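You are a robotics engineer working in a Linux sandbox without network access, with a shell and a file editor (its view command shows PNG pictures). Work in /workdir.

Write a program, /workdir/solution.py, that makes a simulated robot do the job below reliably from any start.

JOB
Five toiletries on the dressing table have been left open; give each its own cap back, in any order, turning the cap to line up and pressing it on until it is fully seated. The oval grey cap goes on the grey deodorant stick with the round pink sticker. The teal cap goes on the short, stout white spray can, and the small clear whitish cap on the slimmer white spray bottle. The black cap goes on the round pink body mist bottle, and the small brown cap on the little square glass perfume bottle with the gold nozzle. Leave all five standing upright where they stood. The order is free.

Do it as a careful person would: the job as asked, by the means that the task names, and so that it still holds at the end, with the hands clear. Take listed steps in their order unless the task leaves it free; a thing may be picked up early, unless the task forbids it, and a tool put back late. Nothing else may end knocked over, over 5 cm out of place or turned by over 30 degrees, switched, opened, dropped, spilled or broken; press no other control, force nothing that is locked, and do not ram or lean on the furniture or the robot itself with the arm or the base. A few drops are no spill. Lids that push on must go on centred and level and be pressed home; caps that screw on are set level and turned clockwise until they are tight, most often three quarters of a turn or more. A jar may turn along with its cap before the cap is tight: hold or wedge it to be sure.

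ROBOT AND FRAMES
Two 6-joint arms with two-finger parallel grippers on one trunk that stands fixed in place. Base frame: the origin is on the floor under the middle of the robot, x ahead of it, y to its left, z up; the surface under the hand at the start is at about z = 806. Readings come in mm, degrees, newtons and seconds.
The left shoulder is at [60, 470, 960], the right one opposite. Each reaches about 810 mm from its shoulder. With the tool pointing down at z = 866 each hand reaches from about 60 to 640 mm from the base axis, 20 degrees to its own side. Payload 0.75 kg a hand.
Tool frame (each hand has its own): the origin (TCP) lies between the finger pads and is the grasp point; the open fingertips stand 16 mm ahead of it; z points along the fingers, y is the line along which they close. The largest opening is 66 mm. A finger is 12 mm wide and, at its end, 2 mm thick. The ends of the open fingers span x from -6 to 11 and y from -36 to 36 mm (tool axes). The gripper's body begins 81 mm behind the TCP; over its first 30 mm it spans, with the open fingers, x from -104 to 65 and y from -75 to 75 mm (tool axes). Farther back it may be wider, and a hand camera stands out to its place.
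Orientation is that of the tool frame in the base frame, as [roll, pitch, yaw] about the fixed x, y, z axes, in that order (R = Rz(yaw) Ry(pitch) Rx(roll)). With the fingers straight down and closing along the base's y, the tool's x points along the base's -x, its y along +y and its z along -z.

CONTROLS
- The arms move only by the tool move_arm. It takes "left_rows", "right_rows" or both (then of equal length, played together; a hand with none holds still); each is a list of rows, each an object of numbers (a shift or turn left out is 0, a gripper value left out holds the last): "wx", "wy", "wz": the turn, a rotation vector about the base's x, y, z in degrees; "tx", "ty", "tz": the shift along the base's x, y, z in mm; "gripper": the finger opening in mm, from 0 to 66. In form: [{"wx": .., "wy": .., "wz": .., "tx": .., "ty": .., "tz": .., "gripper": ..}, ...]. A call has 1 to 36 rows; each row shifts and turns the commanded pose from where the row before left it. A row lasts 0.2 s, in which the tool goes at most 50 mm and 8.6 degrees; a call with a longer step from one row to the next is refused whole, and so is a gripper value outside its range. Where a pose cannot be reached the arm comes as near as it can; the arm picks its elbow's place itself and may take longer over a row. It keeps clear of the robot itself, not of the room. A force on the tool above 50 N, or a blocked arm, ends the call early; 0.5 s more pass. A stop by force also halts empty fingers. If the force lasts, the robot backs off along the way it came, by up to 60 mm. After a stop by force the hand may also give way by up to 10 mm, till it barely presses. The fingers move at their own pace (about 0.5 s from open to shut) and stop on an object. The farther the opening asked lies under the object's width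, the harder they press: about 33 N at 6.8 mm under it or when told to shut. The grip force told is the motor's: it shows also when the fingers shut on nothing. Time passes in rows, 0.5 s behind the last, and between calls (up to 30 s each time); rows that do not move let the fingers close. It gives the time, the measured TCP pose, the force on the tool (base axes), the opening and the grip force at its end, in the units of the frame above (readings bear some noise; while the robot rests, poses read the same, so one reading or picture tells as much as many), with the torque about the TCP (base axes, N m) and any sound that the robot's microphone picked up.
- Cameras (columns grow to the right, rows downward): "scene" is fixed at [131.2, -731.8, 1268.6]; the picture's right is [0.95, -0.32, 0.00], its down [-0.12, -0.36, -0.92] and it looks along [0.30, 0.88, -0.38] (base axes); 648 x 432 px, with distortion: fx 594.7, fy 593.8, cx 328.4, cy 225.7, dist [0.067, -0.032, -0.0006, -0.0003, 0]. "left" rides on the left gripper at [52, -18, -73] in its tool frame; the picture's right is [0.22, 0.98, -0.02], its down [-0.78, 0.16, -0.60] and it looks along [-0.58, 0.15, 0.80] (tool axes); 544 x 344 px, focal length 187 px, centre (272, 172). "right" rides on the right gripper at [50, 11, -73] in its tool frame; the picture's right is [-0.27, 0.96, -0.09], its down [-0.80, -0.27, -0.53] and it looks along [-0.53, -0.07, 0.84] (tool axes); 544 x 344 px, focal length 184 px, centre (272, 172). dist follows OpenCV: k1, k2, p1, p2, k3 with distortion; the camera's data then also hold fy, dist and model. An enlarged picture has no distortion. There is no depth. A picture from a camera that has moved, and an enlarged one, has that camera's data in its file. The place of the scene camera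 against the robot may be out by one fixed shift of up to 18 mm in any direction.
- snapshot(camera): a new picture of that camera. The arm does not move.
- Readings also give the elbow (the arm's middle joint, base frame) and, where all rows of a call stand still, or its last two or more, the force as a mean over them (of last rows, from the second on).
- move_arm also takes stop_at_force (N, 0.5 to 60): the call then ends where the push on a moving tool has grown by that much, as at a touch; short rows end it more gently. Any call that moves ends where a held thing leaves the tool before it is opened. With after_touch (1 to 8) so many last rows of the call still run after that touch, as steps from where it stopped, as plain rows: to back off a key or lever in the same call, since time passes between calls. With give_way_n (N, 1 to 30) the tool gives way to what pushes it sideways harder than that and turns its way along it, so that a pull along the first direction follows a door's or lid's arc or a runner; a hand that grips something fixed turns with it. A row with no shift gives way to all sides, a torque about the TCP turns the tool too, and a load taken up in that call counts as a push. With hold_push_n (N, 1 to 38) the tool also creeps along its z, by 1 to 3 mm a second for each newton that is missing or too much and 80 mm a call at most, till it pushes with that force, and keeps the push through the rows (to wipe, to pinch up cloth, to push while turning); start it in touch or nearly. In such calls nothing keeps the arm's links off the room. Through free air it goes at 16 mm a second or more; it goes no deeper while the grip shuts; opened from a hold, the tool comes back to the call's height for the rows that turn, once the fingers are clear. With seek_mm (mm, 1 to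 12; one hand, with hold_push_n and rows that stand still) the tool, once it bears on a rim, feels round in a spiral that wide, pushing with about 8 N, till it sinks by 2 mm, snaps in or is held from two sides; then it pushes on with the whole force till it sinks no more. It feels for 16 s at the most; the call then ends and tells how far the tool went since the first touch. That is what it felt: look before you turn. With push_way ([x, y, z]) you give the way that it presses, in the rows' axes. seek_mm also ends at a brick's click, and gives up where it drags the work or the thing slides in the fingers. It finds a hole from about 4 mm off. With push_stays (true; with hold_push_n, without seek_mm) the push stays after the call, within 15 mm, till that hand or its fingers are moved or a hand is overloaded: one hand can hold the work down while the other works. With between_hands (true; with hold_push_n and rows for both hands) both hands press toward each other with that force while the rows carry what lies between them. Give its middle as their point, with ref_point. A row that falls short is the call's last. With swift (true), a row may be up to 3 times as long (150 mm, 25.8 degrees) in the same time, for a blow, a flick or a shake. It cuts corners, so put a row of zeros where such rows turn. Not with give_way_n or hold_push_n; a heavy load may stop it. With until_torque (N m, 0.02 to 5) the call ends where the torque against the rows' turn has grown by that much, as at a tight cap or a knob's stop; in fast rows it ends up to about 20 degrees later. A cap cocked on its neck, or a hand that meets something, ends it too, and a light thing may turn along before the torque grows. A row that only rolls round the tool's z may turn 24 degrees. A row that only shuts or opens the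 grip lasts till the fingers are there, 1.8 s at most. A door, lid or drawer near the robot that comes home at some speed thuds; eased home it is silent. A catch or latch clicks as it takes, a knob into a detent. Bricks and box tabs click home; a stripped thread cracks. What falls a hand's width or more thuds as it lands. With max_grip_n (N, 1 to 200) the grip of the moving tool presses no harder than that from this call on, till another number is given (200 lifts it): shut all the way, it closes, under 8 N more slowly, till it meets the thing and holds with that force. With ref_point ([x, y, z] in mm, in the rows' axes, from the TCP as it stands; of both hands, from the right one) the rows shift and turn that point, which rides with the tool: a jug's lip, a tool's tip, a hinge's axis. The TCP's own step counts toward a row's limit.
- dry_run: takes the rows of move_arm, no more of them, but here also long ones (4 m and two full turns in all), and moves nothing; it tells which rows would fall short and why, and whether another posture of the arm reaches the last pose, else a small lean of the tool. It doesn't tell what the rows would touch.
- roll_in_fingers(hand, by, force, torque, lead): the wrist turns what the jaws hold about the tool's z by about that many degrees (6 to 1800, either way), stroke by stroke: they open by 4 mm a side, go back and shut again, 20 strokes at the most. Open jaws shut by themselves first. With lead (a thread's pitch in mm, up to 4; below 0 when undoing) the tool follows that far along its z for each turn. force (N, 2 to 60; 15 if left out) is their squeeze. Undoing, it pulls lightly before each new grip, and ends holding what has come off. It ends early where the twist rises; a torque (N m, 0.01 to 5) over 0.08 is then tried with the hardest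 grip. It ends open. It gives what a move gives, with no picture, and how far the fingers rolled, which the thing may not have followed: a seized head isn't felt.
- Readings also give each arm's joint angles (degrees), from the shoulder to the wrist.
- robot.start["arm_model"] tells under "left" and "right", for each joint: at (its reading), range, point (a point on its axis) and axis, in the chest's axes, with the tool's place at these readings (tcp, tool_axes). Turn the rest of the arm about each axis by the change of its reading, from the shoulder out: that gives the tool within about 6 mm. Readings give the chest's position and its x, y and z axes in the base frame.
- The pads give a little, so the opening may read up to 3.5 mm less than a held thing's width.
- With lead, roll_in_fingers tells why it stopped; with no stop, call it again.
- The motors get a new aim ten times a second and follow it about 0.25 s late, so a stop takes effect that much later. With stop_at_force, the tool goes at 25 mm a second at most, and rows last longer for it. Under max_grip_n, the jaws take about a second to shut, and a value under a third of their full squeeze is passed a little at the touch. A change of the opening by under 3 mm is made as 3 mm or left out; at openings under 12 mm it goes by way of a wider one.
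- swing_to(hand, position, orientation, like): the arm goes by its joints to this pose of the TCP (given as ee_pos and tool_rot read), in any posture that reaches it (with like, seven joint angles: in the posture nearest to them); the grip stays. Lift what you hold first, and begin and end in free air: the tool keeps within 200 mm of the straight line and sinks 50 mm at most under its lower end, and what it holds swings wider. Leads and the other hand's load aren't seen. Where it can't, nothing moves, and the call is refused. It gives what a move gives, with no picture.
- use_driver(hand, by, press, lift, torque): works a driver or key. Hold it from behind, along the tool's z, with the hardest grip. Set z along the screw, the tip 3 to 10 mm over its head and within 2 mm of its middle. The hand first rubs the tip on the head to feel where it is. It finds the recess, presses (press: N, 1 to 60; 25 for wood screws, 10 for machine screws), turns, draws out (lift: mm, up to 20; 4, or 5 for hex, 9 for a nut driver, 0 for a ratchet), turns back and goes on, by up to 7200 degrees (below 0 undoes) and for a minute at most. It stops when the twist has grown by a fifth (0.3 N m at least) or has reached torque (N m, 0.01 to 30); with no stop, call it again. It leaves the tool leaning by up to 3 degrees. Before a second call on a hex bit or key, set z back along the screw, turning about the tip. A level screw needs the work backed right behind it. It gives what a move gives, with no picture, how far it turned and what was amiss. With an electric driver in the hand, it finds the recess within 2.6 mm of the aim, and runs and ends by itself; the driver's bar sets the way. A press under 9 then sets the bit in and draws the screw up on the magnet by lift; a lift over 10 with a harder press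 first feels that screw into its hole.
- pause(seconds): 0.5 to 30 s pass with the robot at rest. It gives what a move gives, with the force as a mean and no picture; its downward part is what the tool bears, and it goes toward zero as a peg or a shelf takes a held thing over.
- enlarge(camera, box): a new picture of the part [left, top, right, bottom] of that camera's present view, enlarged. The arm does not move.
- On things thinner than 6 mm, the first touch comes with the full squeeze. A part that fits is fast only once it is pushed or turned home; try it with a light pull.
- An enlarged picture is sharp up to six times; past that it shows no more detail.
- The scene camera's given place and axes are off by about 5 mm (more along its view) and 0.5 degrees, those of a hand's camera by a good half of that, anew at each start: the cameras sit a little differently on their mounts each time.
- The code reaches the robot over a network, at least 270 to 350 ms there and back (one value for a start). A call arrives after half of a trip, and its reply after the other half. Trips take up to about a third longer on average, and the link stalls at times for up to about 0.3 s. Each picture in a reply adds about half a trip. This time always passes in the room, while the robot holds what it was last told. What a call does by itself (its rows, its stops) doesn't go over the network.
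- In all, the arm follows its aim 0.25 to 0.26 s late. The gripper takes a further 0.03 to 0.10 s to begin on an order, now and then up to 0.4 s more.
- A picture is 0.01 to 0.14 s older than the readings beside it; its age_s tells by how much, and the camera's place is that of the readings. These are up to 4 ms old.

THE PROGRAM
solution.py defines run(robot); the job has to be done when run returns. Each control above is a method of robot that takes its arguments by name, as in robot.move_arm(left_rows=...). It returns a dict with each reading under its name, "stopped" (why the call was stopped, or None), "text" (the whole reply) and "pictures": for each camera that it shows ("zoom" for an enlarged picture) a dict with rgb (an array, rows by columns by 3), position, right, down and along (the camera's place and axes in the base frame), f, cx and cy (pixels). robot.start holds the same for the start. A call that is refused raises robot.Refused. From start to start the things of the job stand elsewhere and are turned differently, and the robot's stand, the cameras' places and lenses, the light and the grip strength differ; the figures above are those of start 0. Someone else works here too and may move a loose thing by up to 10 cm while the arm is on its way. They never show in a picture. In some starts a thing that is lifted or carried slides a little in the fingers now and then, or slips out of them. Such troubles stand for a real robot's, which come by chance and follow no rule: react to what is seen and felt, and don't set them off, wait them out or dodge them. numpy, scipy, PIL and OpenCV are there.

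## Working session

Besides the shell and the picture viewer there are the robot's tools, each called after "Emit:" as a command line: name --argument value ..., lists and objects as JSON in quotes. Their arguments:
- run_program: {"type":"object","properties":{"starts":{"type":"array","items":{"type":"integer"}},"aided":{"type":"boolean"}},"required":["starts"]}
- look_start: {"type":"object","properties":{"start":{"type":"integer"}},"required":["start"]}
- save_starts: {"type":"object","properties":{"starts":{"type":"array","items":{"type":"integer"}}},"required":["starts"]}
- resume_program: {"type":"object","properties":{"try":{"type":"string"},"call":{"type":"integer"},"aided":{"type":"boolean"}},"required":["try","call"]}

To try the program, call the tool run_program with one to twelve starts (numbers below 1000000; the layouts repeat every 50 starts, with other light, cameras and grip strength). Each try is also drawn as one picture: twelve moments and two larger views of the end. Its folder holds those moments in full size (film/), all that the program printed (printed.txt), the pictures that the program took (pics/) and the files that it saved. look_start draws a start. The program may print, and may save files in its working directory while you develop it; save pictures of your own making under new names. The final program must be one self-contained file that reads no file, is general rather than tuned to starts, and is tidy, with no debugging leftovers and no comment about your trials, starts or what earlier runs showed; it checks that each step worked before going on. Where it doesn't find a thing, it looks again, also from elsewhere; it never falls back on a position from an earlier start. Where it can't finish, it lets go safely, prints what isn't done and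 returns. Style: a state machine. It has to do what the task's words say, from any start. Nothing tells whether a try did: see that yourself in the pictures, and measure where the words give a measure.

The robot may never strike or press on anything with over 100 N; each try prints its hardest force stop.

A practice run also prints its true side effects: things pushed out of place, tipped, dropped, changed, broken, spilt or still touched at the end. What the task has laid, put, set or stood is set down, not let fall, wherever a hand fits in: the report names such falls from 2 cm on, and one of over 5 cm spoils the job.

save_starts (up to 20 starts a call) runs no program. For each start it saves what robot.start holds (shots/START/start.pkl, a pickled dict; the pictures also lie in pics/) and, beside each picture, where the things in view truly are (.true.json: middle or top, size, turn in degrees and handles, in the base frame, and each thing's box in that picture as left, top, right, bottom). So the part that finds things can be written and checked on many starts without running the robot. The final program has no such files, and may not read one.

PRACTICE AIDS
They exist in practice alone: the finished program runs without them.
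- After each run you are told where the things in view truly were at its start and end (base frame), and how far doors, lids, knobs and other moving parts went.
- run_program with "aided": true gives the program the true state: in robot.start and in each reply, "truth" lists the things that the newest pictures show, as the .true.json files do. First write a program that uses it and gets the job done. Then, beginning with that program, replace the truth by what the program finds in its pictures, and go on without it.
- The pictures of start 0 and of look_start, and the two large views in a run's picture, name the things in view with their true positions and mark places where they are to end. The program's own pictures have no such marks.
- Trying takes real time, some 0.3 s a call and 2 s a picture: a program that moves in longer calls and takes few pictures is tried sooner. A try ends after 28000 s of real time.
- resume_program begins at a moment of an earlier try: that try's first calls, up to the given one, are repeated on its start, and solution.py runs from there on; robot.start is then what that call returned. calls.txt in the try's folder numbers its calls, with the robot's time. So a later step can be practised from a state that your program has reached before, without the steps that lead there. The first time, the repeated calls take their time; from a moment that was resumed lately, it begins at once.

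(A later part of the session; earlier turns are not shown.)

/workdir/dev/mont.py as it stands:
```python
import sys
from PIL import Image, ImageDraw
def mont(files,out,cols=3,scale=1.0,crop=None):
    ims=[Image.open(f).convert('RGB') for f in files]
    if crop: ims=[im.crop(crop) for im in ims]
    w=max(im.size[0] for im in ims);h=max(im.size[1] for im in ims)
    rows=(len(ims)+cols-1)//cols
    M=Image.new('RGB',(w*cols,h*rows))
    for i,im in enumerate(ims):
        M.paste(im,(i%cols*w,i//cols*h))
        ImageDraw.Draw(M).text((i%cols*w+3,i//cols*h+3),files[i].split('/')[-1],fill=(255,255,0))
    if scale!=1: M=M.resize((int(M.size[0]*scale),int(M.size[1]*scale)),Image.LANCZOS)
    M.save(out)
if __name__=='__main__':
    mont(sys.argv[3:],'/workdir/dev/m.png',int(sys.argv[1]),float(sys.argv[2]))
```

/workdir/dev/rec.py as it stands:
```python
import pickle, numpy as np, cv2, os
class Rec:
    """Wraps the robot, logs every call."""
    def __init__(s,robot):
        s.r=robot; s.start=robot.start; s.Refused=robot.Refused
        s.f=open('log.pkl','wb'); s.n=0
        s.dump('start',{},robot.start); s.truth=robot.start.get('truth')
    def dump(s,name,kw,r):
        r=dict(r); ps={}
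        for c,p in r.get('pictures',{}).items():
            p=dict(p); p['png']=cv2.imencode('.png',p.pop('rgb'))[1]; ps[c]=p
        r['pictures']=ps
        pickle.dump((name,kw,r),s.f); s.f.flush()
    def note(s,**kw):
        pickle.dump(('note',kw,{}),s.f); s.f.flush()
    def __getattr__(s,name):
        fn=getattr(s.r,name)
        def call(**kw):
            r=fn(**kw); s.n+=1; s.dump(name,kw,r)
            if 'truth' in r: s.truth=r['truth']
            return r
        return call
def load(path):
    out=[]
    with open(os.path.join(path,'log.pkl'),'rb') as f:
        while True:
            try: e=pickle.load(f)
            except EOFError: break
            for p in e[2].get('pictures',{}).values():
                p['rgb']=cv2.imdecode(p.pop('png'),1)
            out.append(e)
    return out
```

View /workdir/dev/m.png

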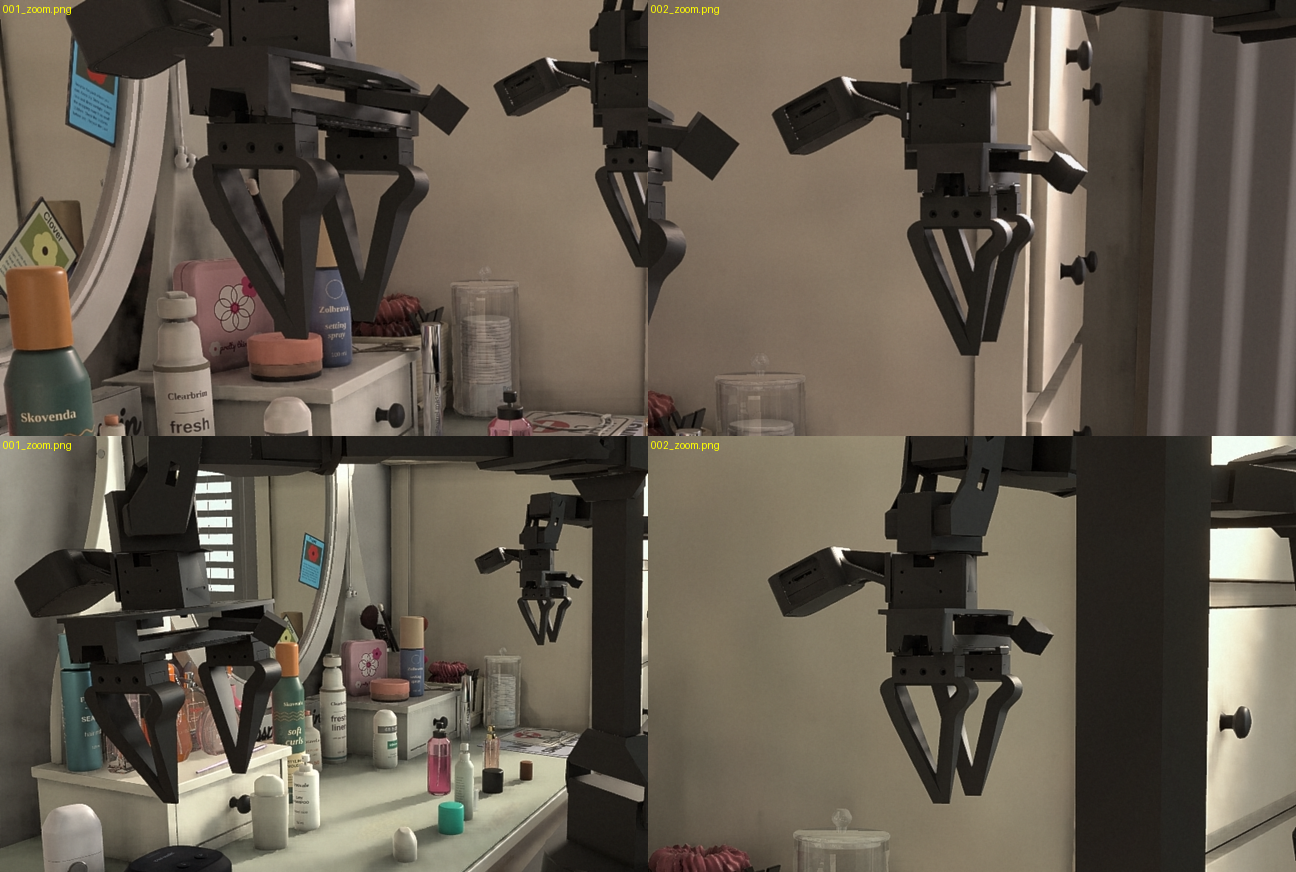

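View /workdir/runs/006_start5/film.png

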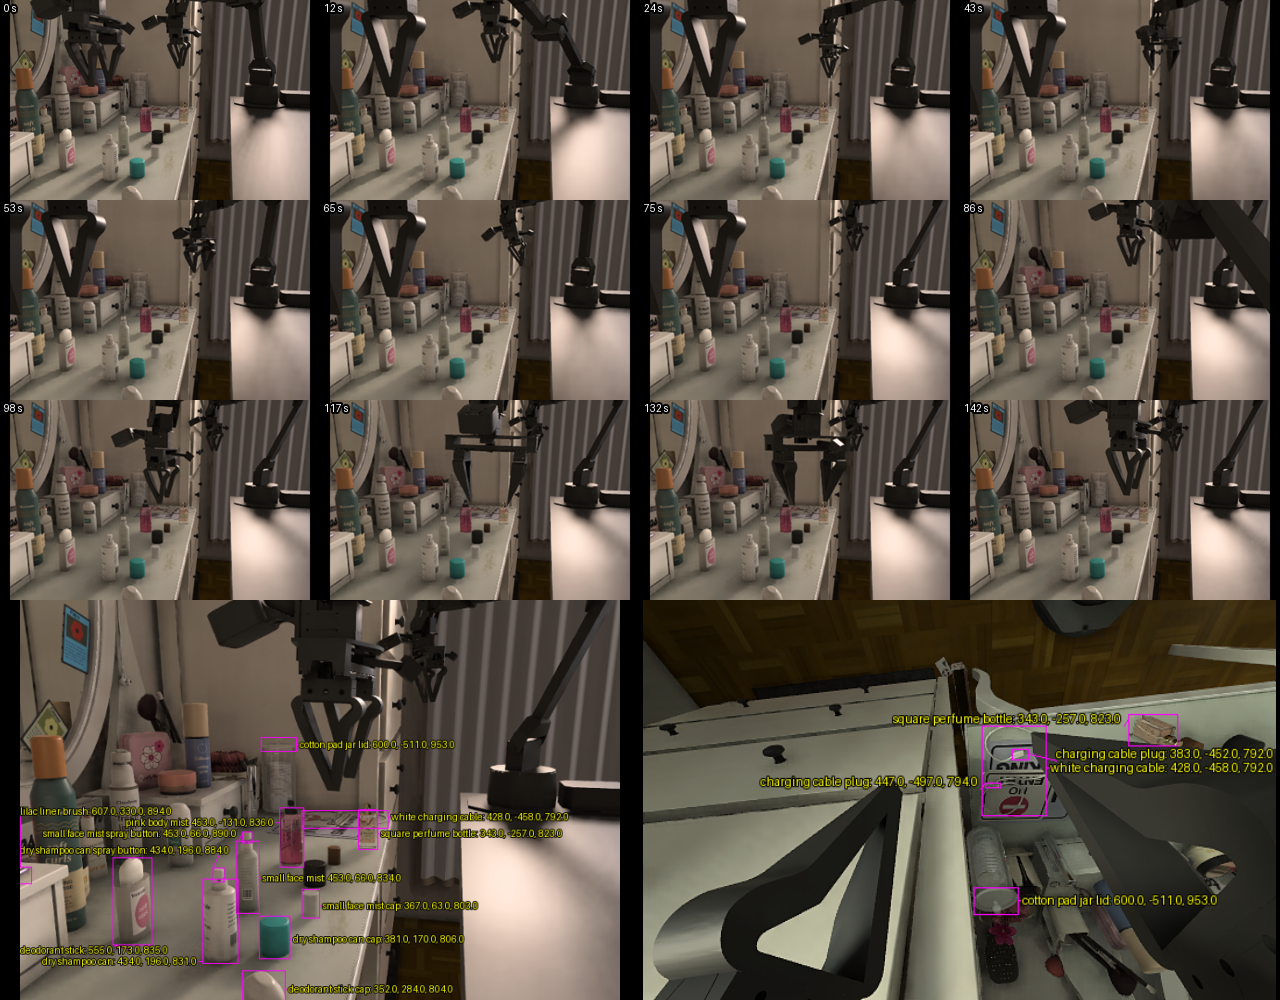

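```bash
cd /workdir
ls runs/006_start5/pics | tr '\n' ' ' | sed 's/[0-9a-z_]*json //g' | cut -c1-900; python3 -c "
import sys; sys.path.insert(0,'dev')
from rec import load
import numpy as np, cv2
L=load('runs/006_start5')
V=[list(r['pictures'].values())[0]['rgb'] for n,kw,r in L if n=='snapshot']
idx=[0,2,5,9,13,19,31,33,36,39,45,55]
M=np.vstack([np.hstack([V[i] for i in idx[k:k+3]]) for k in range(0,12,3)])
cv2.imwrite('dev/m.png',M[...,::-1])
"
```

```text
000_left.000_left.png 000_right.000_right.png 000_scene.000_scene.png 001_zoom.001_zoom.png 002_zoom.002_zoom.png 007_right.007_right.png 009_right.009_right.png 011_right.011_right.png 014_right.014_right.png 016_right.016_right.png 018_right.018_right.png 021_right.021_right.png 023_right.023_right.png 025_right.025_right.png 028_right.028_right.png 030_right.030_right.png 032_right.032_right.png 035_right.035_right.png 037_right.037_right.png 039_right.039_right.png 042_right.042_right.png 044_right.044_right.png 046_right.046_right.png 049_right.049_right.png 051_right.051_right.png 053_right.053_right.png 056_right.056_right.png 058_right.058_right.png 061_right.061_right.png 063_right.063_right.png 066_right.066_right.png 068_right.068_right.png 070_right.070_right.png 073_right.073_right.png 075_right.075_right.png 078_right.078_right.png 083_left.083_left.png 085_left.085_left.pn
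```

View /workdir/dev/m.png

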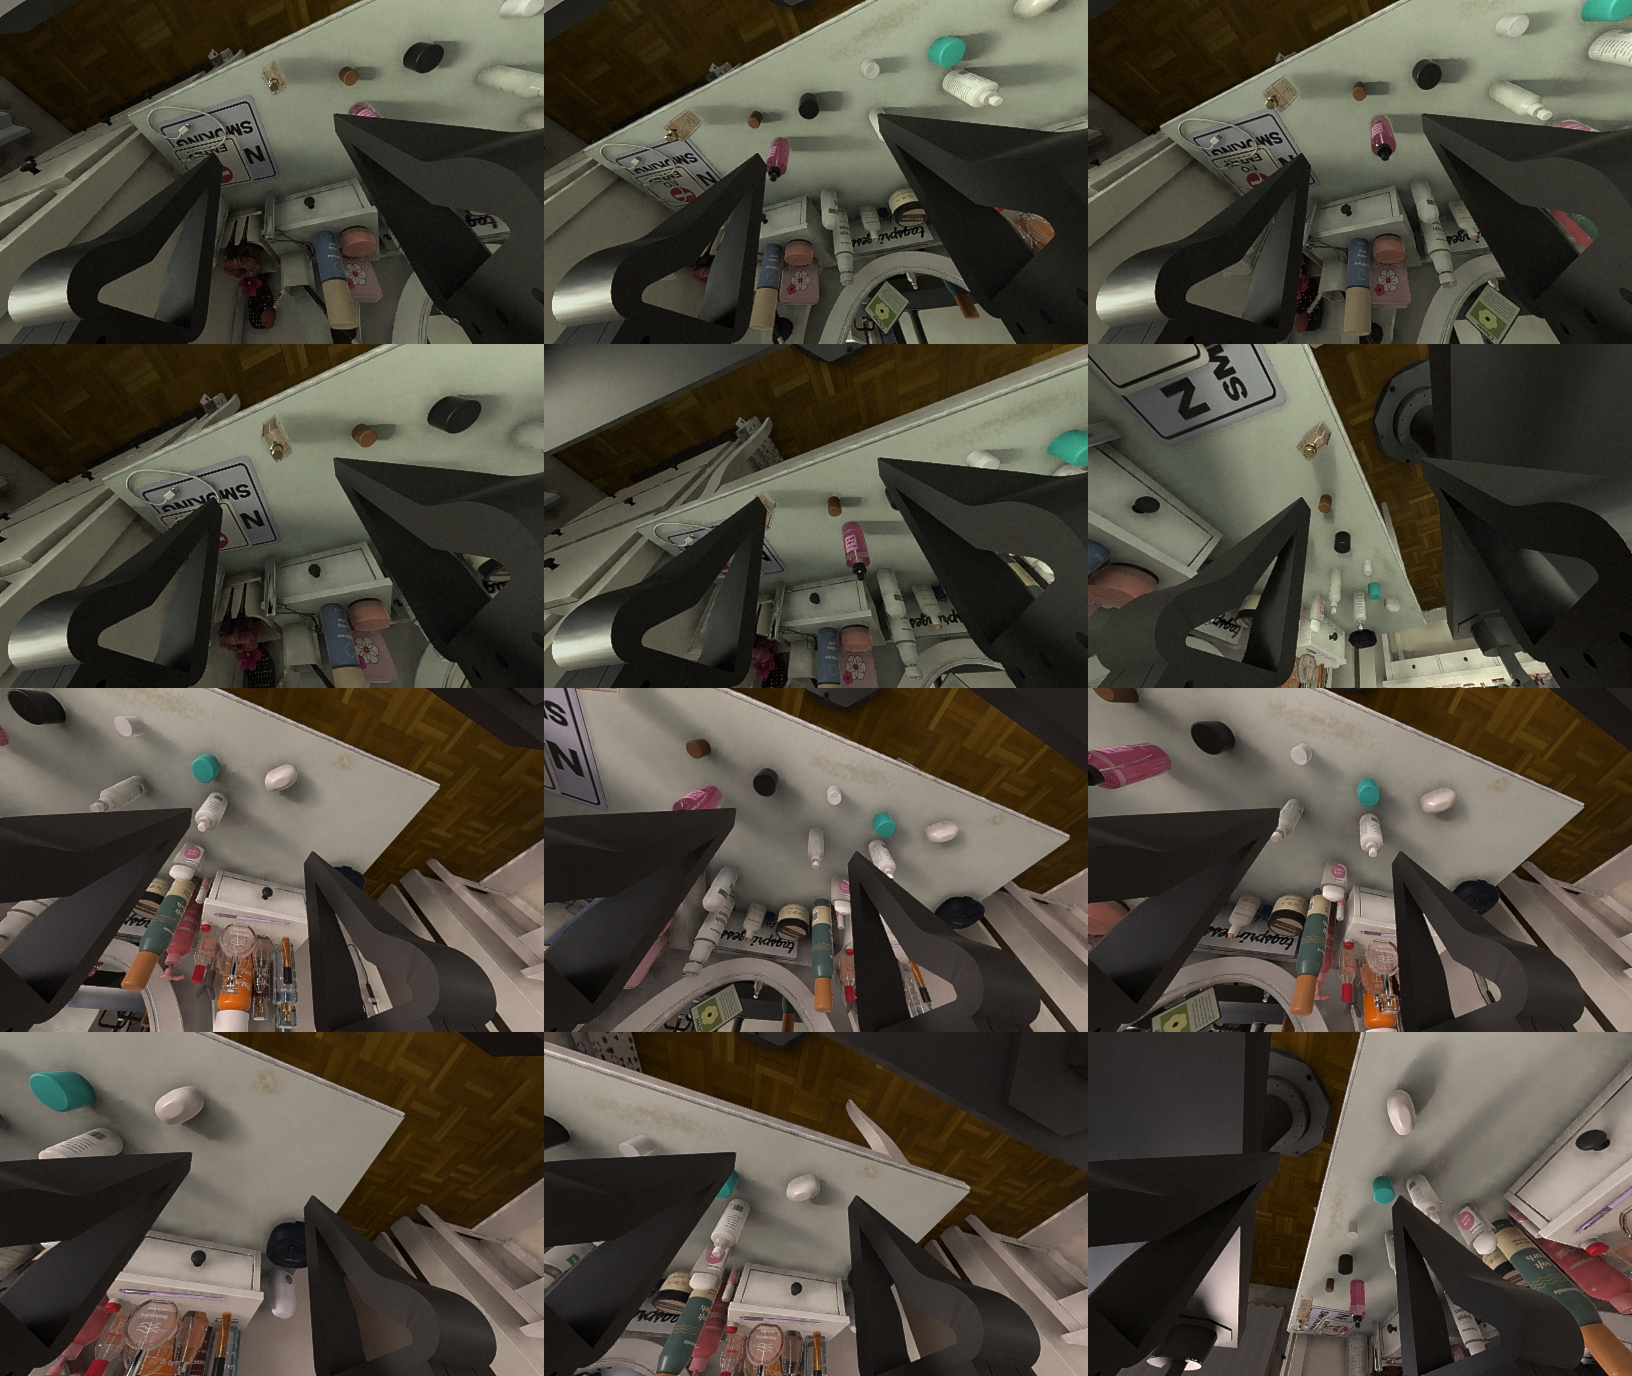

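```bash
cd /workdir; cat > dev/sfm0.py <<'E'
import sys,time,pickle; sys.path.insert(0,'/workdir/dev')
from rec import load
import numpy as np, cv2
from scipy.spatial.transform import Rotation as Ro
import scipy.sparse as sp
from scipy.sparse.csgraph import connected_components
np.set_printoptions(precision=2,suppress=True,linewidth=200)
def views(path):
    L=load(path);V=[];last=L[0][2]
    for n,kw,r in L:
        if 'left_ee_pos' in r: last=r
        if n=='snapshot':
            h=kw['camera'];p=r['pictures'][h]
            V.append(dict(h=h,rgb=p['rgb'],t=np.array(p['position']),R=Ro.from_matrix(np.c_[p['right'],p['down'],p['along']]).as_matrix(),f=p['f'],c=np.array([p['cx'],p['cy']]),q=np.array(last[h+'_joint angles']),rd=last))
    return V,L
sift=cv2.SIFT_create(1500,contrastThreshold=0.02,enable_precise_upscale=True)
def feats(v):
    g=cv2.cvtColor(v['rgb'],cv2.COLOR_RGB2GRAY)
    g=(255*(g/255.)**0.6).astype(np.uint8)
    k,d=sift.detectAndCompute(g,None)
    d=np.sqrt(d/d.sum(1,keepdims=True))
    v['uv']=np.array([x.pt for x in k])+0.5;v['d']=d
    v['n']=np.c_[(v['uv']-v['c'])/v['f'],np.ones(len(k))]
def match(a,b):
    S=a['d']@b['d'].T
    j=S.argmax(1);i=np.arange(len(j));best=S[i,j];back=S.argmax(0)
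    S[i,j]=0;sec=S.max(1)
    ok=(back[j]==i)&(np.sqrt(np.maximum(1-best,0))<0.8*np.sqrt(1-sec))&(np.linalg.norm(a['uv']-b['uv'][j],axis=1)>3)
    i,j=i[ok],j[ok]
    if len(i)<15: return None
    E,m=cv2.findEssentialMat(a['n'][i,:2],b['n'][j,:2],np.eye(3),cv2.USAC_ACCURATE,0.999,1.0/185)
    if m is None or m.sum()<15: return None
    m=m.ravel()>0
    return i[m],j[m]
def skew(v):
    z=np.zeros(len(v));return np.stack([z,-v[:,2],v[:,1],v[:,2],z,-v[:,0],-v[:,1],v[:,0],z],1).reshape(-1,3,3)
def ba(R,t,X,vi,pi,n,f,R0,t0,its,c):
    nv,npt=len(R),len(X)
    for it in range(its):
        d=X[pi]-t[vi];pc=np.einsum('nji,nj->ni',R[vi],d);z=np.maximum(pc[:,2],10)
        r=(pc[:,:2]/z[:,None]-n)*f[:,None]
        P=np.zeros((len(z),2,3));P[:,0,0]=P[:,1,1]=f/z;P[:,:,2]=-pc[:,:2]*(f/z**2)[:,None]
        JX=P@R[vi].transpose(0,2,1);JC=np.concatenate([-JX,JX@skew(d)],2)
        e=np.linalg.norm(r,axis=1);w=1/(1+(e/c)**2)/0.4**2
        V=np.zeros((npt,3,3));np.add.at(V,pi,w[:,None,None]*JX.transpose(0,2,1)@JX);V+=np.eye(3)*1e-4
        gX=np.zeros((npt,3));np.add.at(gX,pi,w[:,None]*np.einsum('nij,ni->nj',JX,r))
        U=np.zeros((nv,6,6));np.add.at(U,vi,w[:,None,None]*JC.transpose(0,2,1)@JC)
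        gC=np.zeros((nv,6));np.add.at(gC,vi,w[:,None]*np.einsum('nij,ni->nj',JC,r))
        wp=np.r_[[1/8**2]*3,[1/0.07**2]*3]
        U+=np.diag(wp);gC+=wp*np.c_[t-t0,Ro.from_matrix(R@R0.transpose(0,2,1)).as_rotvec()]
        Wb=w[:,None,None]*JC.transpose(0,2,1)@JX
        rows=(vi[:,None,None]*6+np.arange(6)[None,:,None])+np.zeros((1,1,3),int);cols=(pi[:,None,None]*3+np.arange(3)[None,None,:])+np.zeros((1,6,1),int)
        Vi=np.linalg.inv(V)
        W=sp.csr_matrix((Wb.ravel(),(rows.ravel(),cols.ravel())),(nv*6,npt*3));Y=sp.csr_matrix(((Wb@Vi[pi]).ravel(),(rows.ravel(),cols.ravel())),(nv*6,npt*3))
        S=sp.block_diag(U).toarray()-(Y@W.T).toarray()
        dc=-np.linalg.solve(S,gC.ravel()-Y@gX.ravel())
        dX=-np.einsum('nij,nj->ni',Vi,gX+(W.T@dc).reshape(-1,3));dc=dc.reshape(-1,6)
        X=X+np.clip(dX,-200,200);t=t+dc[:,:3];R=Ro.from_rotvec(dc[:,3:]).as_matrix()@R
    return R,t,X,e
def tri(R,t,vi,pi,n,npt):
    d=np.einsum('nij,nj->ni',R[vi],np.c_[n,np.ones(len(n))]);d/=np.linalg.norm(d,axis=1,keepdims=True)
    M=np.eye(3)-d[:,:,None]*d[:,None,:]
    A=np.zeros((npt,3,3));np.add.at(A,pi,M);b=np.zeros((npt,3));np.add.at(b,pi,np.einsum('nij,nj->ni',M,t[vi]))
    return np.linalg.solve(A+1e-9*np.eye(3),b[...,None])[...,0]
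if __name__=='__main__':
    V,L=views(sys.argv[1]);t0=time.time()
    for v in V: feats(v)
    print('feat',time.time()-t0,np.mean([len(v['uv']) for v in V]))
    off=np.cumsum([0]+[len(v['uv']) for v in V]);I=[];J=[]
    for a in range(len(V)):
        for b in range(a):
            m=match(V[a],V[b])
            if m: I+=list(m[0]+off[a]);J+=list(m[1]+off[b])
    print('match',time.time()-t0,len(I))
    N=off[-1];nc,lab=connected_components(sp.coo_matrix((np.ones(len(I)),(I,J)),(N,N)),directed=False)
    vi=np.repeat(np.arange(len(V)),np.diff(off));n=np.vstack([v['n'][:,:2] for v in V])
    ok=np.bincount(lab)[lab]>=3;vi,n=vi[ok],n[ok];_,pi=np.unique(lab[ok],return_inverse=True)
    R0=np.array([v['R'] for v in V]);T0=np.array([v['t'] for v in V]);F=np.array([v['f'] for v in V]);R,t=R0,T0
    for c in (10,4,2,1,0.7):
        X=tri(R,t,vi,pi,n,pi.max()+1)
        R,t,X,e=ba(R,t,X,vi,pi,n,F[vi],R0,T0,10,c);print(c,np.median(e),(e<1).mean(),len(e),time.time()-t0)
    for i,v in enumerate(V):
        v['Rt']=R[i];v['tt']=t[i];v['ninl']=((vi==i)&(e<1)).sum()
        if len(sys.argv)>2 and i<45: print(i,v['h'][0],v['ninl'],v['t'].round(),(t[i]-v['t']).round(1),Ro.from_matrix(R[i]@v['R'].T).as_rotvec(degrees=True))
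    pickle.dump((V,X,vi,pi,e,L[0][2]),open(sys.argv[1]+'/sfm.pkl','wb'))
E
python3 dev/sfm0.py runs/006_start5 v;  python3 dev/sfm0.py runs/006_start1 | tail -1;  python3 dev/sfm0.py runs/006_start7 | tail -1
```

```text
feat 2.8196840286254883 578.6290322580645
match 29.66962432861328 22765
10 0.8853989199070607 0.5409255898366606 11020 30.14615273475647
4 0.6658381930733772 0.6279491833030852 11020 30.60310673713684
2 0.5686671715481891 0.6692377495462795 11020 31.060067176818848
1 0.483123309537026 0.6801270417422868 11020 31.513089179992676
0.7 0.45463268837876813 0.6762250453720509 11020 31.962623834609985
0 r 143 [ 282. -229. 1116.] [-1.6  2.3 -0.5] [-0.92  0.99  0.91]
1 r 112 [ 281. -103. 1121.] [-2.3 -0.2  0.5] [-0.88  0.66  0.69]
2 r 134 [ 280.    9. 1119.] [-5.2 -2.4 -0.3] [-0.79  0.43  0.1 ]
3 r 147 [ 280.   10. 1119.] [-5.  -2.8 -0. ] [-0.78  0.47  0.13]
4 r 138 [ 285.    8. 1117.] [-5.  -3.  -0.3] [-0.78  0.5   0.1 ]
5 r 106 [ 300. -107. 1107.] [-3.  -0.8  1.1] [-0.77  0.84  0.81]
6 r 146 [ 300. -231. 1115.] [-1.9  2.4 -0.1] [-0.9   1.11  0.91]
7 r 108 [ 299. -352. 1117.] [-1.4  5.1 -1.2] [-0.85  1.56  0.89]
8 r 141 [ 278. -355. 1049.] [-2.1  6.2  0.5] [-0.85  1.47  1.16]
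9 r 164 [ 273. -236. 1050.] [-2.5  3.   1.2] [-0.89  1.    1.18]
10 r 103 [ 274. -118. 1050.] [-2.7  0.6  2.1] [-0.86  0.72  1.01]
11 r 118 [ 276.  -18. 1048.] [-4.5 -1.3  2. ] [-0.84  0.42  0.79]
12 r 98 [ 199.  -13. 1033.] [-3.1 -1.9  4.5] [-0.66  0.29  0.93]
13 r 81 [ 196. -111. 1040.] [-0.3  1.1  3.9] [-0.74  0.48  1.08]
14 r 142 [ 197. -233. 1046.] [0.3 2.4 2.8] [-0.79  0.79  1.17]
15 r 114 [ 197. -353. 1051.] [1.  5.5 1.8] [-0.93  1.34  1.11]
16 r 226 [ 234. -236. 1072.] [-0.7  2.5  1.2] [-0.87  0.86  1.07]
17 r 165 [ 231. -264. 1071.] [3.2 2.9 1.5] [-0.87  0.89  1.1 ]
18 r 122 [ 244. -290. 1071.] [5.3 4.4 1.3] [-0.87  0.8   1.13]
19 r 26 [ 267. -307. 1071.] [ 7.4  7.9 -0.3] [-0.85  0.79  1.17]
20 r 149 [ 239. -277. 1071.] [4.1 3.6 1.4] [-0.88  0.85  1.11]
21 r 202 [ 238. -235. 1068.] [-0.8  2.5  1.1] [-0.9   0.85  1.08]
22 r 92 [ 254. -211. 1068.] [-4.1  4.8  0.6] [-0.96  0.83  1.01]
23 r 56 [ 278. -200. 1067.] [-6.3  6.4  1.5] [-0.83  0.98  1.25]
24 r 16 [ 305. -203. 1068.] [-7.3 11.2  3.5] [-0.71  0.84  1.08]
25 r 78 [ 264. -202. 1068.] [-5.2  5.3  0.3] [-0.87  0.83  1.04]
26 r 219 [ 237. -233. 1069.] [-0.6  2.4  1.8] [-0.85  0.91  1.08]
27 r 131 [ 254. -235. 1102.] [-1.6  2.8  0.4] [-0.92  0.93  1.17]
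28 r 221 [ 239. -233. 1087.] [-0.9  2.4  0.6] [-0.93  0.82  1.02]
29 r 135 [ 222. -232. 1071.] [0.8 2.5 1.4] [-0.87  0.73  0.78]
30 r 201 [ 234. -236. 1091.] [-0.2  2.3  0.9] [-0.89  0.89  0.98]
31 l 175 [ 275.  242. 1123.] [ 2.3 -4.  -1.8] [ 1.57 -0.9   0.5 ]
32 l 99 [ 274.  112. 1120.] [ 1.1 -1.9 -3. ] [ 1.19 -1.    0.64]
33 l 97 [ 275.    2. 1119.] [ 2.1 -1.5 -3.8] [ 0.91 -0.78  1.2 ]
34 l 98 [ 274.    0. 1118.] [ 1.3 -1.5 -3.9] [ 0.92 -0.85  1.17]
35 l 100 [ 279.    2. 1116.] [ 1.1 -1.6 -4.4] [ 0.93 -0.9   1.17]
36 l 105 [ 295.  118. 1104.] [ 0.  -1.3 -2.8] [ 1.26 -1.03  0.56]
37 l 151 [ 296.  239. 1112.] [ 1.2 -3.3 -1.9] [ 1.61 -0.87  0.4 ]
38 l 96 [ 296.  362. 1115.] [ 2.2 -5.4 -0.6] [ 2.17 -0.59  0.41]
39 l 94 [ 272.  364. 1046.] [ 0.8 -4.5  1.7] [ 2.06 -0.61  0.13]
40 l 171 [ 270.  247. 1050.] [ 0.7 -2.4  0.7] [ 1.51 -0.86  0.19]
41 l 110 [ 272.  128. 1048.] [ 0.4 -0.3 -1.3] [ 1.18 -0.93  0.29]
42 l 87 [ 272.   26. 1045.] [-0.3 -0.4 -3.8] [ 1.14 -1.15  0.65]
43 l 72 [ 194.   21. 1031.] [ 1.1  0.6 -1.4] [ 0.85 -1.01  0.39]
44 l 74 [ 192.  121. 1039.] [ 2.   0.  -0.5] [ 0.89 -0.96  0.16]
0.7 0.4594631275228241 0.6699349031584023 12443 24.515897035598755
0.7 0.4830903996328171 0.6648546937068786 14349 21.634206533432007
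```

```bash
cd /workdir; cat > dev/lay.py <<'E'
import json,pickle,numpy as np
N=['square perfume bottle','pink body mist','small face mist','dry shampoo can','deodorant stick']
def truth(s):
    T={}
    for c in ('scene','left','right'):
        for t in json.load(open(f'/workdir/shots/{s}/pics/000_{c}.true.json'))['things']: T[t['name']]=t
    return T
if __name__=='__main__':
  for s in range(35):
    T=truth(s);z0=T[N[0]]['foot_top_z'][0];o=f'{s:2d} z{z0:.0f} '
    for n in N:
        c=T[n]['centre'];top=T[n]['foot_top_z'][1]+14+35
        best=[]
        for sy in (-470,470):
            r=np.hypot(c[0]-60,c[1]-sy)
            th=np.arange(0,91);d=np.hypot(r-200*np.sin(np.radians(th)),top+200*np.cos(np.radians(th))-960)
            best.append(th[d<590][0] if (d<590).any() else 99)
        o+=f'| {c[0]:.0f},{c[1]:4.0f} R{best[0]:2d} L{best[1]:2d} '
    for n in ('green mousse can cap','roll-on cap'):
        o+=f" {n[:4]} {T[n]['centre'][0]:.0f},{T[n]['centre'][1]:.0f},h{T[n]['foot_top_z'][1]-z0:.0f}" if n in T else ''
    print(o)
E
python3 dev/lay.py; python3 -c "
import sys; sys.path.insert(0,'dev')
from rec import load
L=load('runs/006_start5')
for i in (9,11,13): print([l for l in L[i][2]['text'].split('\n') if not l.startswith(('left','chest'))])
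"
```

```text
 0 z806 | 490,-294 R 0 L99 | 503, -70 R11 L40 | 366,  58 R15 L 0 | 467, 151 R54 L 0 | 512, 294 R99 L 0  roll 582,-175,h108
 1 z729 | 349,-191 R 0 L42 | 436, -55 R 0 L19 | 446,  23 R14 L 4 | 513, 247 R99 L 0 | 543, 176 R99 L 0  gree 624,154,h224
 2 z791 | 439,-228 R 0 L99 | 398, -70 R 0 L21 | 514,-170 R 0 L78 | 556,  12 R36 L31 | 470, 234 R99 L 0  gree 634,36,h238
 3 z787 | 475, -68 R 3 L31 | 491,  -6 R20 L22 | 548,  19 R36 L28 | 456, 221 R99 L 0 | 497, 382 R99 L 0  gree 609,204,h226
 4 z726 | 472,-255 R 0 L99 | 410,-130 R 0 L34 | 460, -55 R 0 L23 | 474, 179 R65 L 0 | 364, 179 R41 L 0  gree 564,142,h223 roll 534,-80,h100
 5 z787 | 343,-257 R 0 L73 | 453,-131 R 0 L45 | 453,  66 R28 L 0 | 434, 196 R63 L 0 | 555, 173 R99 L 4 
 6 z768 | 480,-219 R 0 L99 | 547,-190 R 0 L99 | 507, 170 R73 L 0 | 410, 113 R31 L 0 | 510, 263 R99 L 0  roll 608,-127,h107
 7 z796 | 382,-141 R 0 L35 | 426,  -9 R 9 L13 | 342,  99 R21 L 0 | 532, 224 R99 L 0 | 533, 310 R99 L 0  roll 582,-127,h106
 8 z798 | 309,-286 R 0 L99 | 397,-187 R 0 L53 | 413,-107 R 0 L32 | 393, -11 R 2 L 7 | 411, 180 R53 L 0 
 9 z721 | 343,-184 R 0 L39 | 552,  88 R51 L12 | 460, 169 R56 L 0 | 529, 187 R99 L 0 | 361, 449 R99 L 0 
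10 z773 | 565,-223 R 0 L99 | 429,  14 R12 L 5 | 537,  71 R45 L15 | 506, 152 R63 L 0 | 414, 241 R99 L 0  gree 634,183,h232
11 z872 | 387,-264 R 0 L99 | 498,-253 R 0 L99 | 516,-164 R 6 L82 | 567,  -6 R42 L45 | 445, 316 R99 L 0  gree 644,39,h253 roll 598,-195,h116
12 z742 | 429,-153 R 0 L43 | 505,-103 R 0 L45 | 525,  64 R38 L12 | 439, 255 R99 L 0 | 518, 224 R99 L 0  roll 586,-97,h101
13 z789 | 329,-186 R 0 L41 | 422,  83 R27 L 0 | 389,   4 R 4 L 2 | 479, 264 R99 L 0 | 500, 212 R99 L 0  gree 594,175,h229
14 z703 | 404,-187 R 0 L50 | 520,-131 R 0 L57 | 491, -67 R 2 L31 | 451,   8 R10 L 6 | 496, 194 R99 L 0 
15 z727 | 338,-265 R 0 L99 | 470, -63 R 0 L27 | 513, 115 R49 L 0 | 393,  49 R10 L 0 | 474, 222 R99 L 0  gree 582,105,h224
16 z810 | 317,-225 R 0 L53 | 502,  10 R27 L23 | 432,  31 R19 L 6 | 383, 206 R57 L 0 | 342, 338 R99 L 0  gree 586,157,h236
17 z706 | 463,-104 R 0 L35 | 513,  11 R22 L18 | 429, 113 R31 L 0 | 536, 357 R99 L 0 | 397, 391 R99 L 0  gree 617,226,h220
18 z811 | 520,-284 R 0 L99 | 408,-134 R 0 L40 | 448, -46 R 5 L25 | 539, 170 R99 L 2 | 354, 214 R56 L 0  gree 625,14,h238 roll 610,-247,h107
19 z733 | 358,-252 R 0 L77 | 381,-129 R 0 L29 | 498, -71 R 4 L34 | 386,  76 R16 L 0 | 460, 200 R73 L 0  roll 546,-158,h94
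20 z795 | 341,-273 R 0 L99 | 431,  94 R32 L 0 | 311, 127 R24 L 0 | 382, 228 R66 L 0 | 426, 312 R99 L 0  gree 584,163,h235 roll 568,-78,h105
21 z722 | 404,-247 R 0 L99 | 541,-217 R 0 L99 | 462, -62 R 0 L25 | 549,  46 R38 L19 | 524, 241 R99 L 0  roll 614,-125,h101
22 z825 | 418,-244 R 0 L99 | 525,-115 R10 L59 | 405,  96 R31 L 0 | 415, 214 R69 L 0 | 360, 324 R99 L 0  gree 601,163,h245
23 z759 | 425, -63 R 0 L20 | 501,-163 R 0 L66 | 463,  97 R36 L 0 | 401, 134 R34 L 0 | 310, 343 R99 L 0  gree 548,148,h227 roll 536,-82,h100
24 z876 | 343,-175 R 0 L47 | 405, 119 R44 L 0 | 541, 174 R99 L12 | 404, 360 R99 L 0 | 494, 320 R99 L 0  gree 607,243,h262
25 z817 | 430,-241 R 0 L99 | 467,-104 R 0 L43 | 594, -23 R40 L50 | 618, 192 R99 L19 | 589, 291 R99 L 2  roll 617,-205,h105
26 z729 | 420,-147 R 0 L40 | 543,-100 R 9 L53 | 512,  34 R28 L14 | 516, 188 R99 L 0 | 489, 349 R99 L 0  gree 626,167,h218
27 z696 | 432,-215 R 0 L99 | 474, -14 R 9 L15 | 418, 135 R35 L 0 | 445, 201 R71 L 0 | 423, 292 R99 L 0  gree 617,162,h203
28 z791 | 428,-316 R 0 L99 | 402,-179 R 0 L51 | 436, -81 R 0 L29 | 401, 142 R39 L 0 | 486, 117 R48 L 0  gree 569,86,h236 roll 533,-162,h101
29 z792 | 470,-195 R 0 L74 | 513,-107 R 6 L51 | 497,  19 R26 L18 | 446, 103 R36 L 0 | 459, 380 R99 L 0  gree 622,135,h239 roll 608,-124,h108
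30 z723 | 552,-196 R 0 L99 | 485, -31 R 9 L22 | 463,  77 R29 L 0 | 458, 210 R99 L 0 | 476, 299 R99 L 0  gree 606,170,h223
31 z781 | 323,-210 R 0 L47 | 462, -48 R 5 L26 | 487,  87 R39 L 2 | 589, 204 R99 L 7 | 487, 262 R99 L 0  roll 608,-131,h107
32 z794 | 386,-285 R 0 L99 | 501, -18 R20 L28 | 481,  61 R33 L 8 | 567,   9 R38 L34 | 557, 184 R99 L 4  gree 662,77,h234 roll 618,-161,h105
33 z718 | 426,-214 R 0 L71 | 416,-119 R 0 L31 | 450,   9 R10 L 6 | 441,  69 R22 L 0 | 423, 304 R99 L 0  gree 581,138,h204
34 z799 | 512,-288 R 0 L99 | 491,-125 R 0 L51 | 504, 105 R48 L 4 | 427, 169 R52 L 0 | 511, 353 R99 L 0  roll 626,-115,h109
['clock: 10.6', 'right_ee_pos: [330.9, -10.4, 1049.1]', 'right_tool_rot: [179.7, 0.3, -179.8]', 'right_force: [-5.1, -11.7, -2.8]', 'right_moment: [0.31, -0.03, 0.1]', 'right_grip_width: 65.9', 'right_grip_force: 0.0', 'right_joint angles: [59.5, 48.4, 0.0, 14.9, -0.1, 116.3, 59.2]', 'right_elbow: [194.1, -243.0, 1114.0]', 'right hand out of reach, approached as far as the arm can: row 4 (row 4: the arm is stretched; short by 9.0 mm and 0.0 degrees)', "right joints allow a turn about the tool's z of: [110.0, -230.0]"]
['clock: 12.0', 'right_ee_pos: [331.1, -10.0, 1048.6]', 'right_tool_rot: [179.7, 0.3, -179.9]', 'right_force: [-4.1, -9.4, -2.4]', 'right_moment: [0.31, -0.08, 0.08]', 'right_grip_width: 65.9', 'right_grip_force: 0.1', 'right_joint angles: [59.5, 48.8, 0.0, 14.3, -0.1, 116.5, 59.3]', 'right_elbow: [194.0, -242.0, 1113.0]', 'right hand out of reach, approached as far as the arm can: row 1 (row 1: the arm is stretched; short by 27.0 mm and 0.0 degrees)', "right joints allow a turn about the tool's z of: [110.0, -230.0]"]
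['clock: 13.5', 'right_ee_pos: [335.8, -11.4, 1046.8]', 'right_tool_rot: [179.7, 0.3, -179.9]', 'right_force: [-2.4, -2.8, 3.1]', 'right_moment: [-0.08, 0.14, 0.02]', 'right_grip_width: 65.9', 'right_grip_force: 0.1', 'right_joint angles: [59.0, 49.9, 0.0, 12.4, -0.1, 117.3, 58.8]', 'right_elbow: [198.0, -240.0, 1107.0]', 'right hand out of reach, approached as far as the arm can: row 1 (row 1: the arm is stretched; short by 19.0 mm and 0.0 degrees)', "right joints allow a turn about the tool's z of: [110.0, -230.0]"]
```

```bash
cd /workdir; cat > dev/kin.py <<'E'
import numpy as np
from scipy.spatial.transform import Rotation as Ro
def rot(ax,a):
    c,s=np.cos(a),np.sin(a)
    return np.array([[[1,0,0],[0,c,-s],[0,s,c]],[[c,0,s],[0,1,0],[-s,0,c]],[[c,-s,0],[s,c,0],[0,0,1]]][ax])
UP=np.hypot(59.55,300);A0=np.arctan2(59.55,300);FORE=300.;HAND=199.7
SH={'left':np.array([60,470,960.]),'right':np.array([60,-470,960.])}
def fk(h,q,full=False):
    R1=rot(2,q[0])@rot(1,q[1]);e=SH[h]+R1@[59.55,0,300]
    R2=R1@rot(1,q[2]);w=e+R2[:,2]*FORE
    R3=R2@rot(2,q[3])
    R=R3@rot(1,q[4])@rot(2,q[5])
    if full: return w+R[:,2]*HAND,R,e,w,R1,R2,R3
    return w+R[:,2]*HAND,R
def ik(h,p,R):
    w=p-R[:,2]*HAND-SH[h];q0=np.arctan2(w[1],w[0]);r=np.hypot(w[0],w[1]);d=np.linalg.norm(w)
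    b=np.arccos(np.clip((d*d-UP*UP-FORE*FORE)/(2*UP*FORE),-1,1))
    a=np.arctan2(r,w[2])-np.arctan2(FORE*np.sin(b),UP+FORE*np.cos(b))
    M=(rot(2,q0)@rot(1,a+b)).T@R
    return np.array([q0,a-A0,b+A0,np.arctan2(M[1,2],M[0,2]),np.arccos(M[2,2]),np.arctan2(M[2,1],-M[2,0])])
def pose(rd,h): return np.array(rd[h+'_ee_pos']),Ro.from_euler('xyz',rd[h+'_tool_rot'],degrees=True).as_matrix()
E
cat > dev/fit0.py <<'E'
import sys,pickle; sys.path.insert(0,'/workdir/dev')
from kin import *
from scipy.optimize import least_squares
np.set_printoptions(precision=2,suppress=True,linewidth=200)
for s in (5,1,7):
  V,X,vi,pi,e,st=pickle.load(open(f'runs/006_start{s}/sfm.pkl','rb'))
  for h in ('right','left'):
    W=[v for v in V if v['h']==h and v['ninl']>60]
    Q=np.array([ik(h,*pose(v['rd'],h)) for v in W]);Qr=np.array([v['q'][[0,1,3,4,5,6]] for v in W])
    if s==5: print(np.degrees(Q[-3]),Qr[-3],(abs(np.degrees(Q))-abs(Qr)).mean(0),(abs(np.degrees(Q))-abs(Qr)).std(0))
    mt=np.array([pose(v['rd'],h)[1].T@(v['t']-pose(v['rd'],h)[0]) for v in W]);mR=Ro.from_matrix([pose(v['rd'],h)[1].T@v['R'] for v in W]).mean().as_matrix()
    if s==5: print(mt.mean(0),mt.std(0))
    mt=np.median(mt,0)
    Q=np.array([ik(h,v['t']-v['R']@mR.T@mt,v['R']@mR.T) for v in W])
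    def model(x,q):
        p,R,el,w,R1,R2,R3=fk(h,q,True);g=np.array([0,0,-1.]);cm=w+R[:,2]*100
        t1=np.cross((w-SH[h])*.6+(el-SH[h])*.4,g)@R1[:,1]/300;t2=np.cross(w-el,g)@R1[:,1]/300
        t3=np.cross(cm-w,g)@R2[:,2]/100;t4=np.cross(cm-w,g)@R3[:,1]/100
        dq=x[:6]+np.array([0,x[6]*t1,x[7]*t2,x[8]*t3,x[9]*t4,0])
        p,R=fk(h,q+np.radians(dq))
        t=p+R@(mt+x[10:13]);R=R@Ro.from_rotvec(x[13:16],degrees=True).as_matrix()@mR
        G=Ro.from_rotvec(x[16:19],degrees=True).as_matrix()
        return (1+x[22]/100)*G@(t-SH[h])+SH[h]+x[19:22],G@R
    sig=np.r_[[3]*6,[2]*4,[3]*3,[.4]*3,[5]*3,[20]*3,3]
    def res(x):
        o=[]
        for v,q in zip(W,Q):
            t,R=model(x,q);o.append(np.r_[(t-v['tt'])/0.5,Ro.from_matrix(R@v['Rt'].T).as_rotvec(degrees=True)/0.1])
        return np.r_[np.ravel(o),x/sig]
    r=least_squares(res,np.zeros(23));x=r.x;E=r.fun[:-23].reshape(-1,6)*[.5,.5,.5,.1,.1,.1]
    print(s,h,'off',x[:6],'k',x[6:10],'mount',x[10:16],'world',x[16:],'\n   rms',E.std(0))
E
python3 dev/fit0.py
```

```text
[ 43.08  -7.11 106.54   0.63  81.08  42.79] [ 43.1  -7.1 106.5   0.7  81.1  42.7] [ 0.   -0.03  0.12  0.01 -0.09  0.04] [0.03 0.12 0.25 0.06 0.14 0.06]
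[ 50.58  19.84 -70.27] [0.27 0.85 0.32]
5 right off [ 0.2   0.18 -0.31 -1.35  1.38 -0.1 ] k [ 0.09 -0.37  0.39  0.4 ] mount [ 2.4  -5.13  2.96 -0.    0.03  0.09] world [ 0.71  1.07  0.57  5.   14.97  5.69 -2.32] 
   rms [0.37 0.38 0.36 0.04 0.07 0.04]
[-42.7   -6.2  106.56  -0.53  80.8  -42.7 ] [ 42.7  -6.2 106.6   0.5  80.8  42.6] [ 0.01  0.03 -0.01  0.01 -0.03  0.07] [0.04 0.17 0.35 0.04 0.19 0.05]
[ 58.76 -10.1  -73.  ] [0.35 0.8  0.32]
5 left off [-0.1   0.27  0.04  1.39 -1.55 -0.97] k [-0.01  0.42 -0.04  0.1 ] mount [-4.32 -0.63  1.54 -0.45 -0.02  0.01] world [ 0.58  0.65 -0.26 -1.6  -5.38 13.75 -2.3 ] 
   rms [0.4  0.4  0.37 0.04 0.05 0.03]
1 right off [-0.06 -0.49 -0.17  2.91  1.12  0.57] k [0.1  0.39 0.18 0.26] mount [-0.15 -1.7   3.02 -0.02 -0.12  0.04] world [-0.38 -1.59 -0.18 13.46 11.28 -1.09 -3.23] 
   rms [0.33 0.28 0.32 0.02 0.06 0.03]
1 left off [ 0.08 -0.59  1.57  0.14  2.6   0.09] k [ 0.46 -2.24 -0.03  0.54] mount [ 0.6  -0.37 -2.11  0.2   0.11  0.  ] world [ -0.79  -1.64   0.21   9.8  -16.88 -13.47  -3.57] 
   rms [0.62 0.53 0.83 0.14 0.1  0.05]
7 right off [ 0.05 -0.11  0.22  1.62 -0.72  1.02] k [-0.12 -0.29  0.09 -0.42] mount [ 1.72  1.44 -1.37  0.05  0.02  0.01] world [ 0.29  0.29  0.14  2.16 -2.19 -0.47 -0.16] 
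   rms [0.58 0.63 0.6  0.1  0.13 0.06]
7 left off [ 0.11  0.22 -0.09  1.97  1.23 -1.2 ] k [ 0.11 -0.26  0.01  0.12] mount [-2.83 -0.18  1.74  0.05 -0.09 -0.  ] world [ 0.33 -0.03  0.3  -4.3  -9.11  2.43 -0.88] 
   rms [0.33 0.5  0.47 0.05 0.05 0.04]
```

```bash
cd /workdir; cat > dev/stiff.py <<'E'
import sys,pickle; sys.path.insert(0,'/workdir/dev')
from kin import *
from rec import load
import cv2
np.set_printoptions(precision=2,suppress=True,linewidth=200)
def jac(h,q):
    p,R=fk(h,q);J=np.zeros((6,6))
    for i in range(6):
        d=np.zeros(6);d[i]=1e-5;p2,R2=fk(h,q+d)
        J[:,i]=np.r_[(p2-p)/1000,Ro.from_matrix(R2@R.T).as_rotvec()]/1e-5
    return J
def scatter(xs,ys,names,out='dev/m.png',cols=3):
    T=[]
    for x,y,n in zip(xs,ys,names):
        im=np.full((300,400,3),255,np.uint8)
        fx=lambda a:int(20+360*(a-x.min())/(np.ptp(x)+1e-9));fy=lambda a:int(280-250*(a-y.min())/(np.ptp(y)+1e-9))
        cv2.line(im,(fx(0),0),(fx(0),300),(200,200,200));cv2.line(im,(0,fy(0)),(400,fy(0)),(200,200,200))
        for a,b in zip(x,y): cv2.circle(im,(fx(a),fy(b)),2,(200,0,0),-1)
        cv2.putText(im,f'{n} x[{x.min():.2f},{x.max():.2f}] y[{y.min():.2f},{y.max():.2f}]',(5,15),0,.45,(0,0,0));T.append(im)
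    while len(T)%cols: T.append(T[0]*0)
    cv2.imwrite(out,np.vstack([np.hstack(T[i:i+cols]) for i in range(0,len(T),cols)]))
if __name__=='__main__':
    L=load('runs/005_start5');h='right'
    p,R=pose(L[0][2],h);E=[];T=[]
    for n,kw,r in L[1:]:
        for w in kw['right_rows']:
            p=p+[w.get(k,0) for k in('tx','ty','tz')];R=Ro.from_rotvec([w.get(k,0) for k in('wx','wy','wz')],degrees=True).as_matrix()@R
        q=ik(h,*pose(r,h));E.append(ik(h,p,R)-q);T.append(-jac(h,q).T@np.r_[r[h+'_force'],r[h+'_moment']])
    E=np.array(E);T=np.array(T)
    for i in range(6):
        c=np.polyfit(E[:,i],T[:,i],1);print(i,c,np.std(T[:,i]-np.polyval(c,E[:,i])),np.degrees(np.percentile(E[:,i],[3,20,50,80,97])))
    scatter(np.degrees(E.T),T.T,range(6))
E
python3 dev/stiff.py
```

```text
0 [91.55 -0.08] 0.2679661250780101 [-0.23 -0.16  0.06  0.21  0.28]
1 [-75.    -0.82] 2.109723794287695 [-1.78 -1.12 -0.14  0.91  1.26]
2 [445.43   5.38] 2.7104983471996147 [-1.7  -1.31 -0.96 -0.13  0.36]
3 [-9.52 -0.06] 0.1386315056709221 [-0.4  -0.3  -0.28 -0.14  0.09]
4 [-487.78    3.75] 2.750923627534264 [-0.1   0.18  0.48  0.73  0.99]
5 [ 7.33 -0.01] 0.025628609094627514 [-0.29 -0.09  0.16  0.26  0.32]
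```

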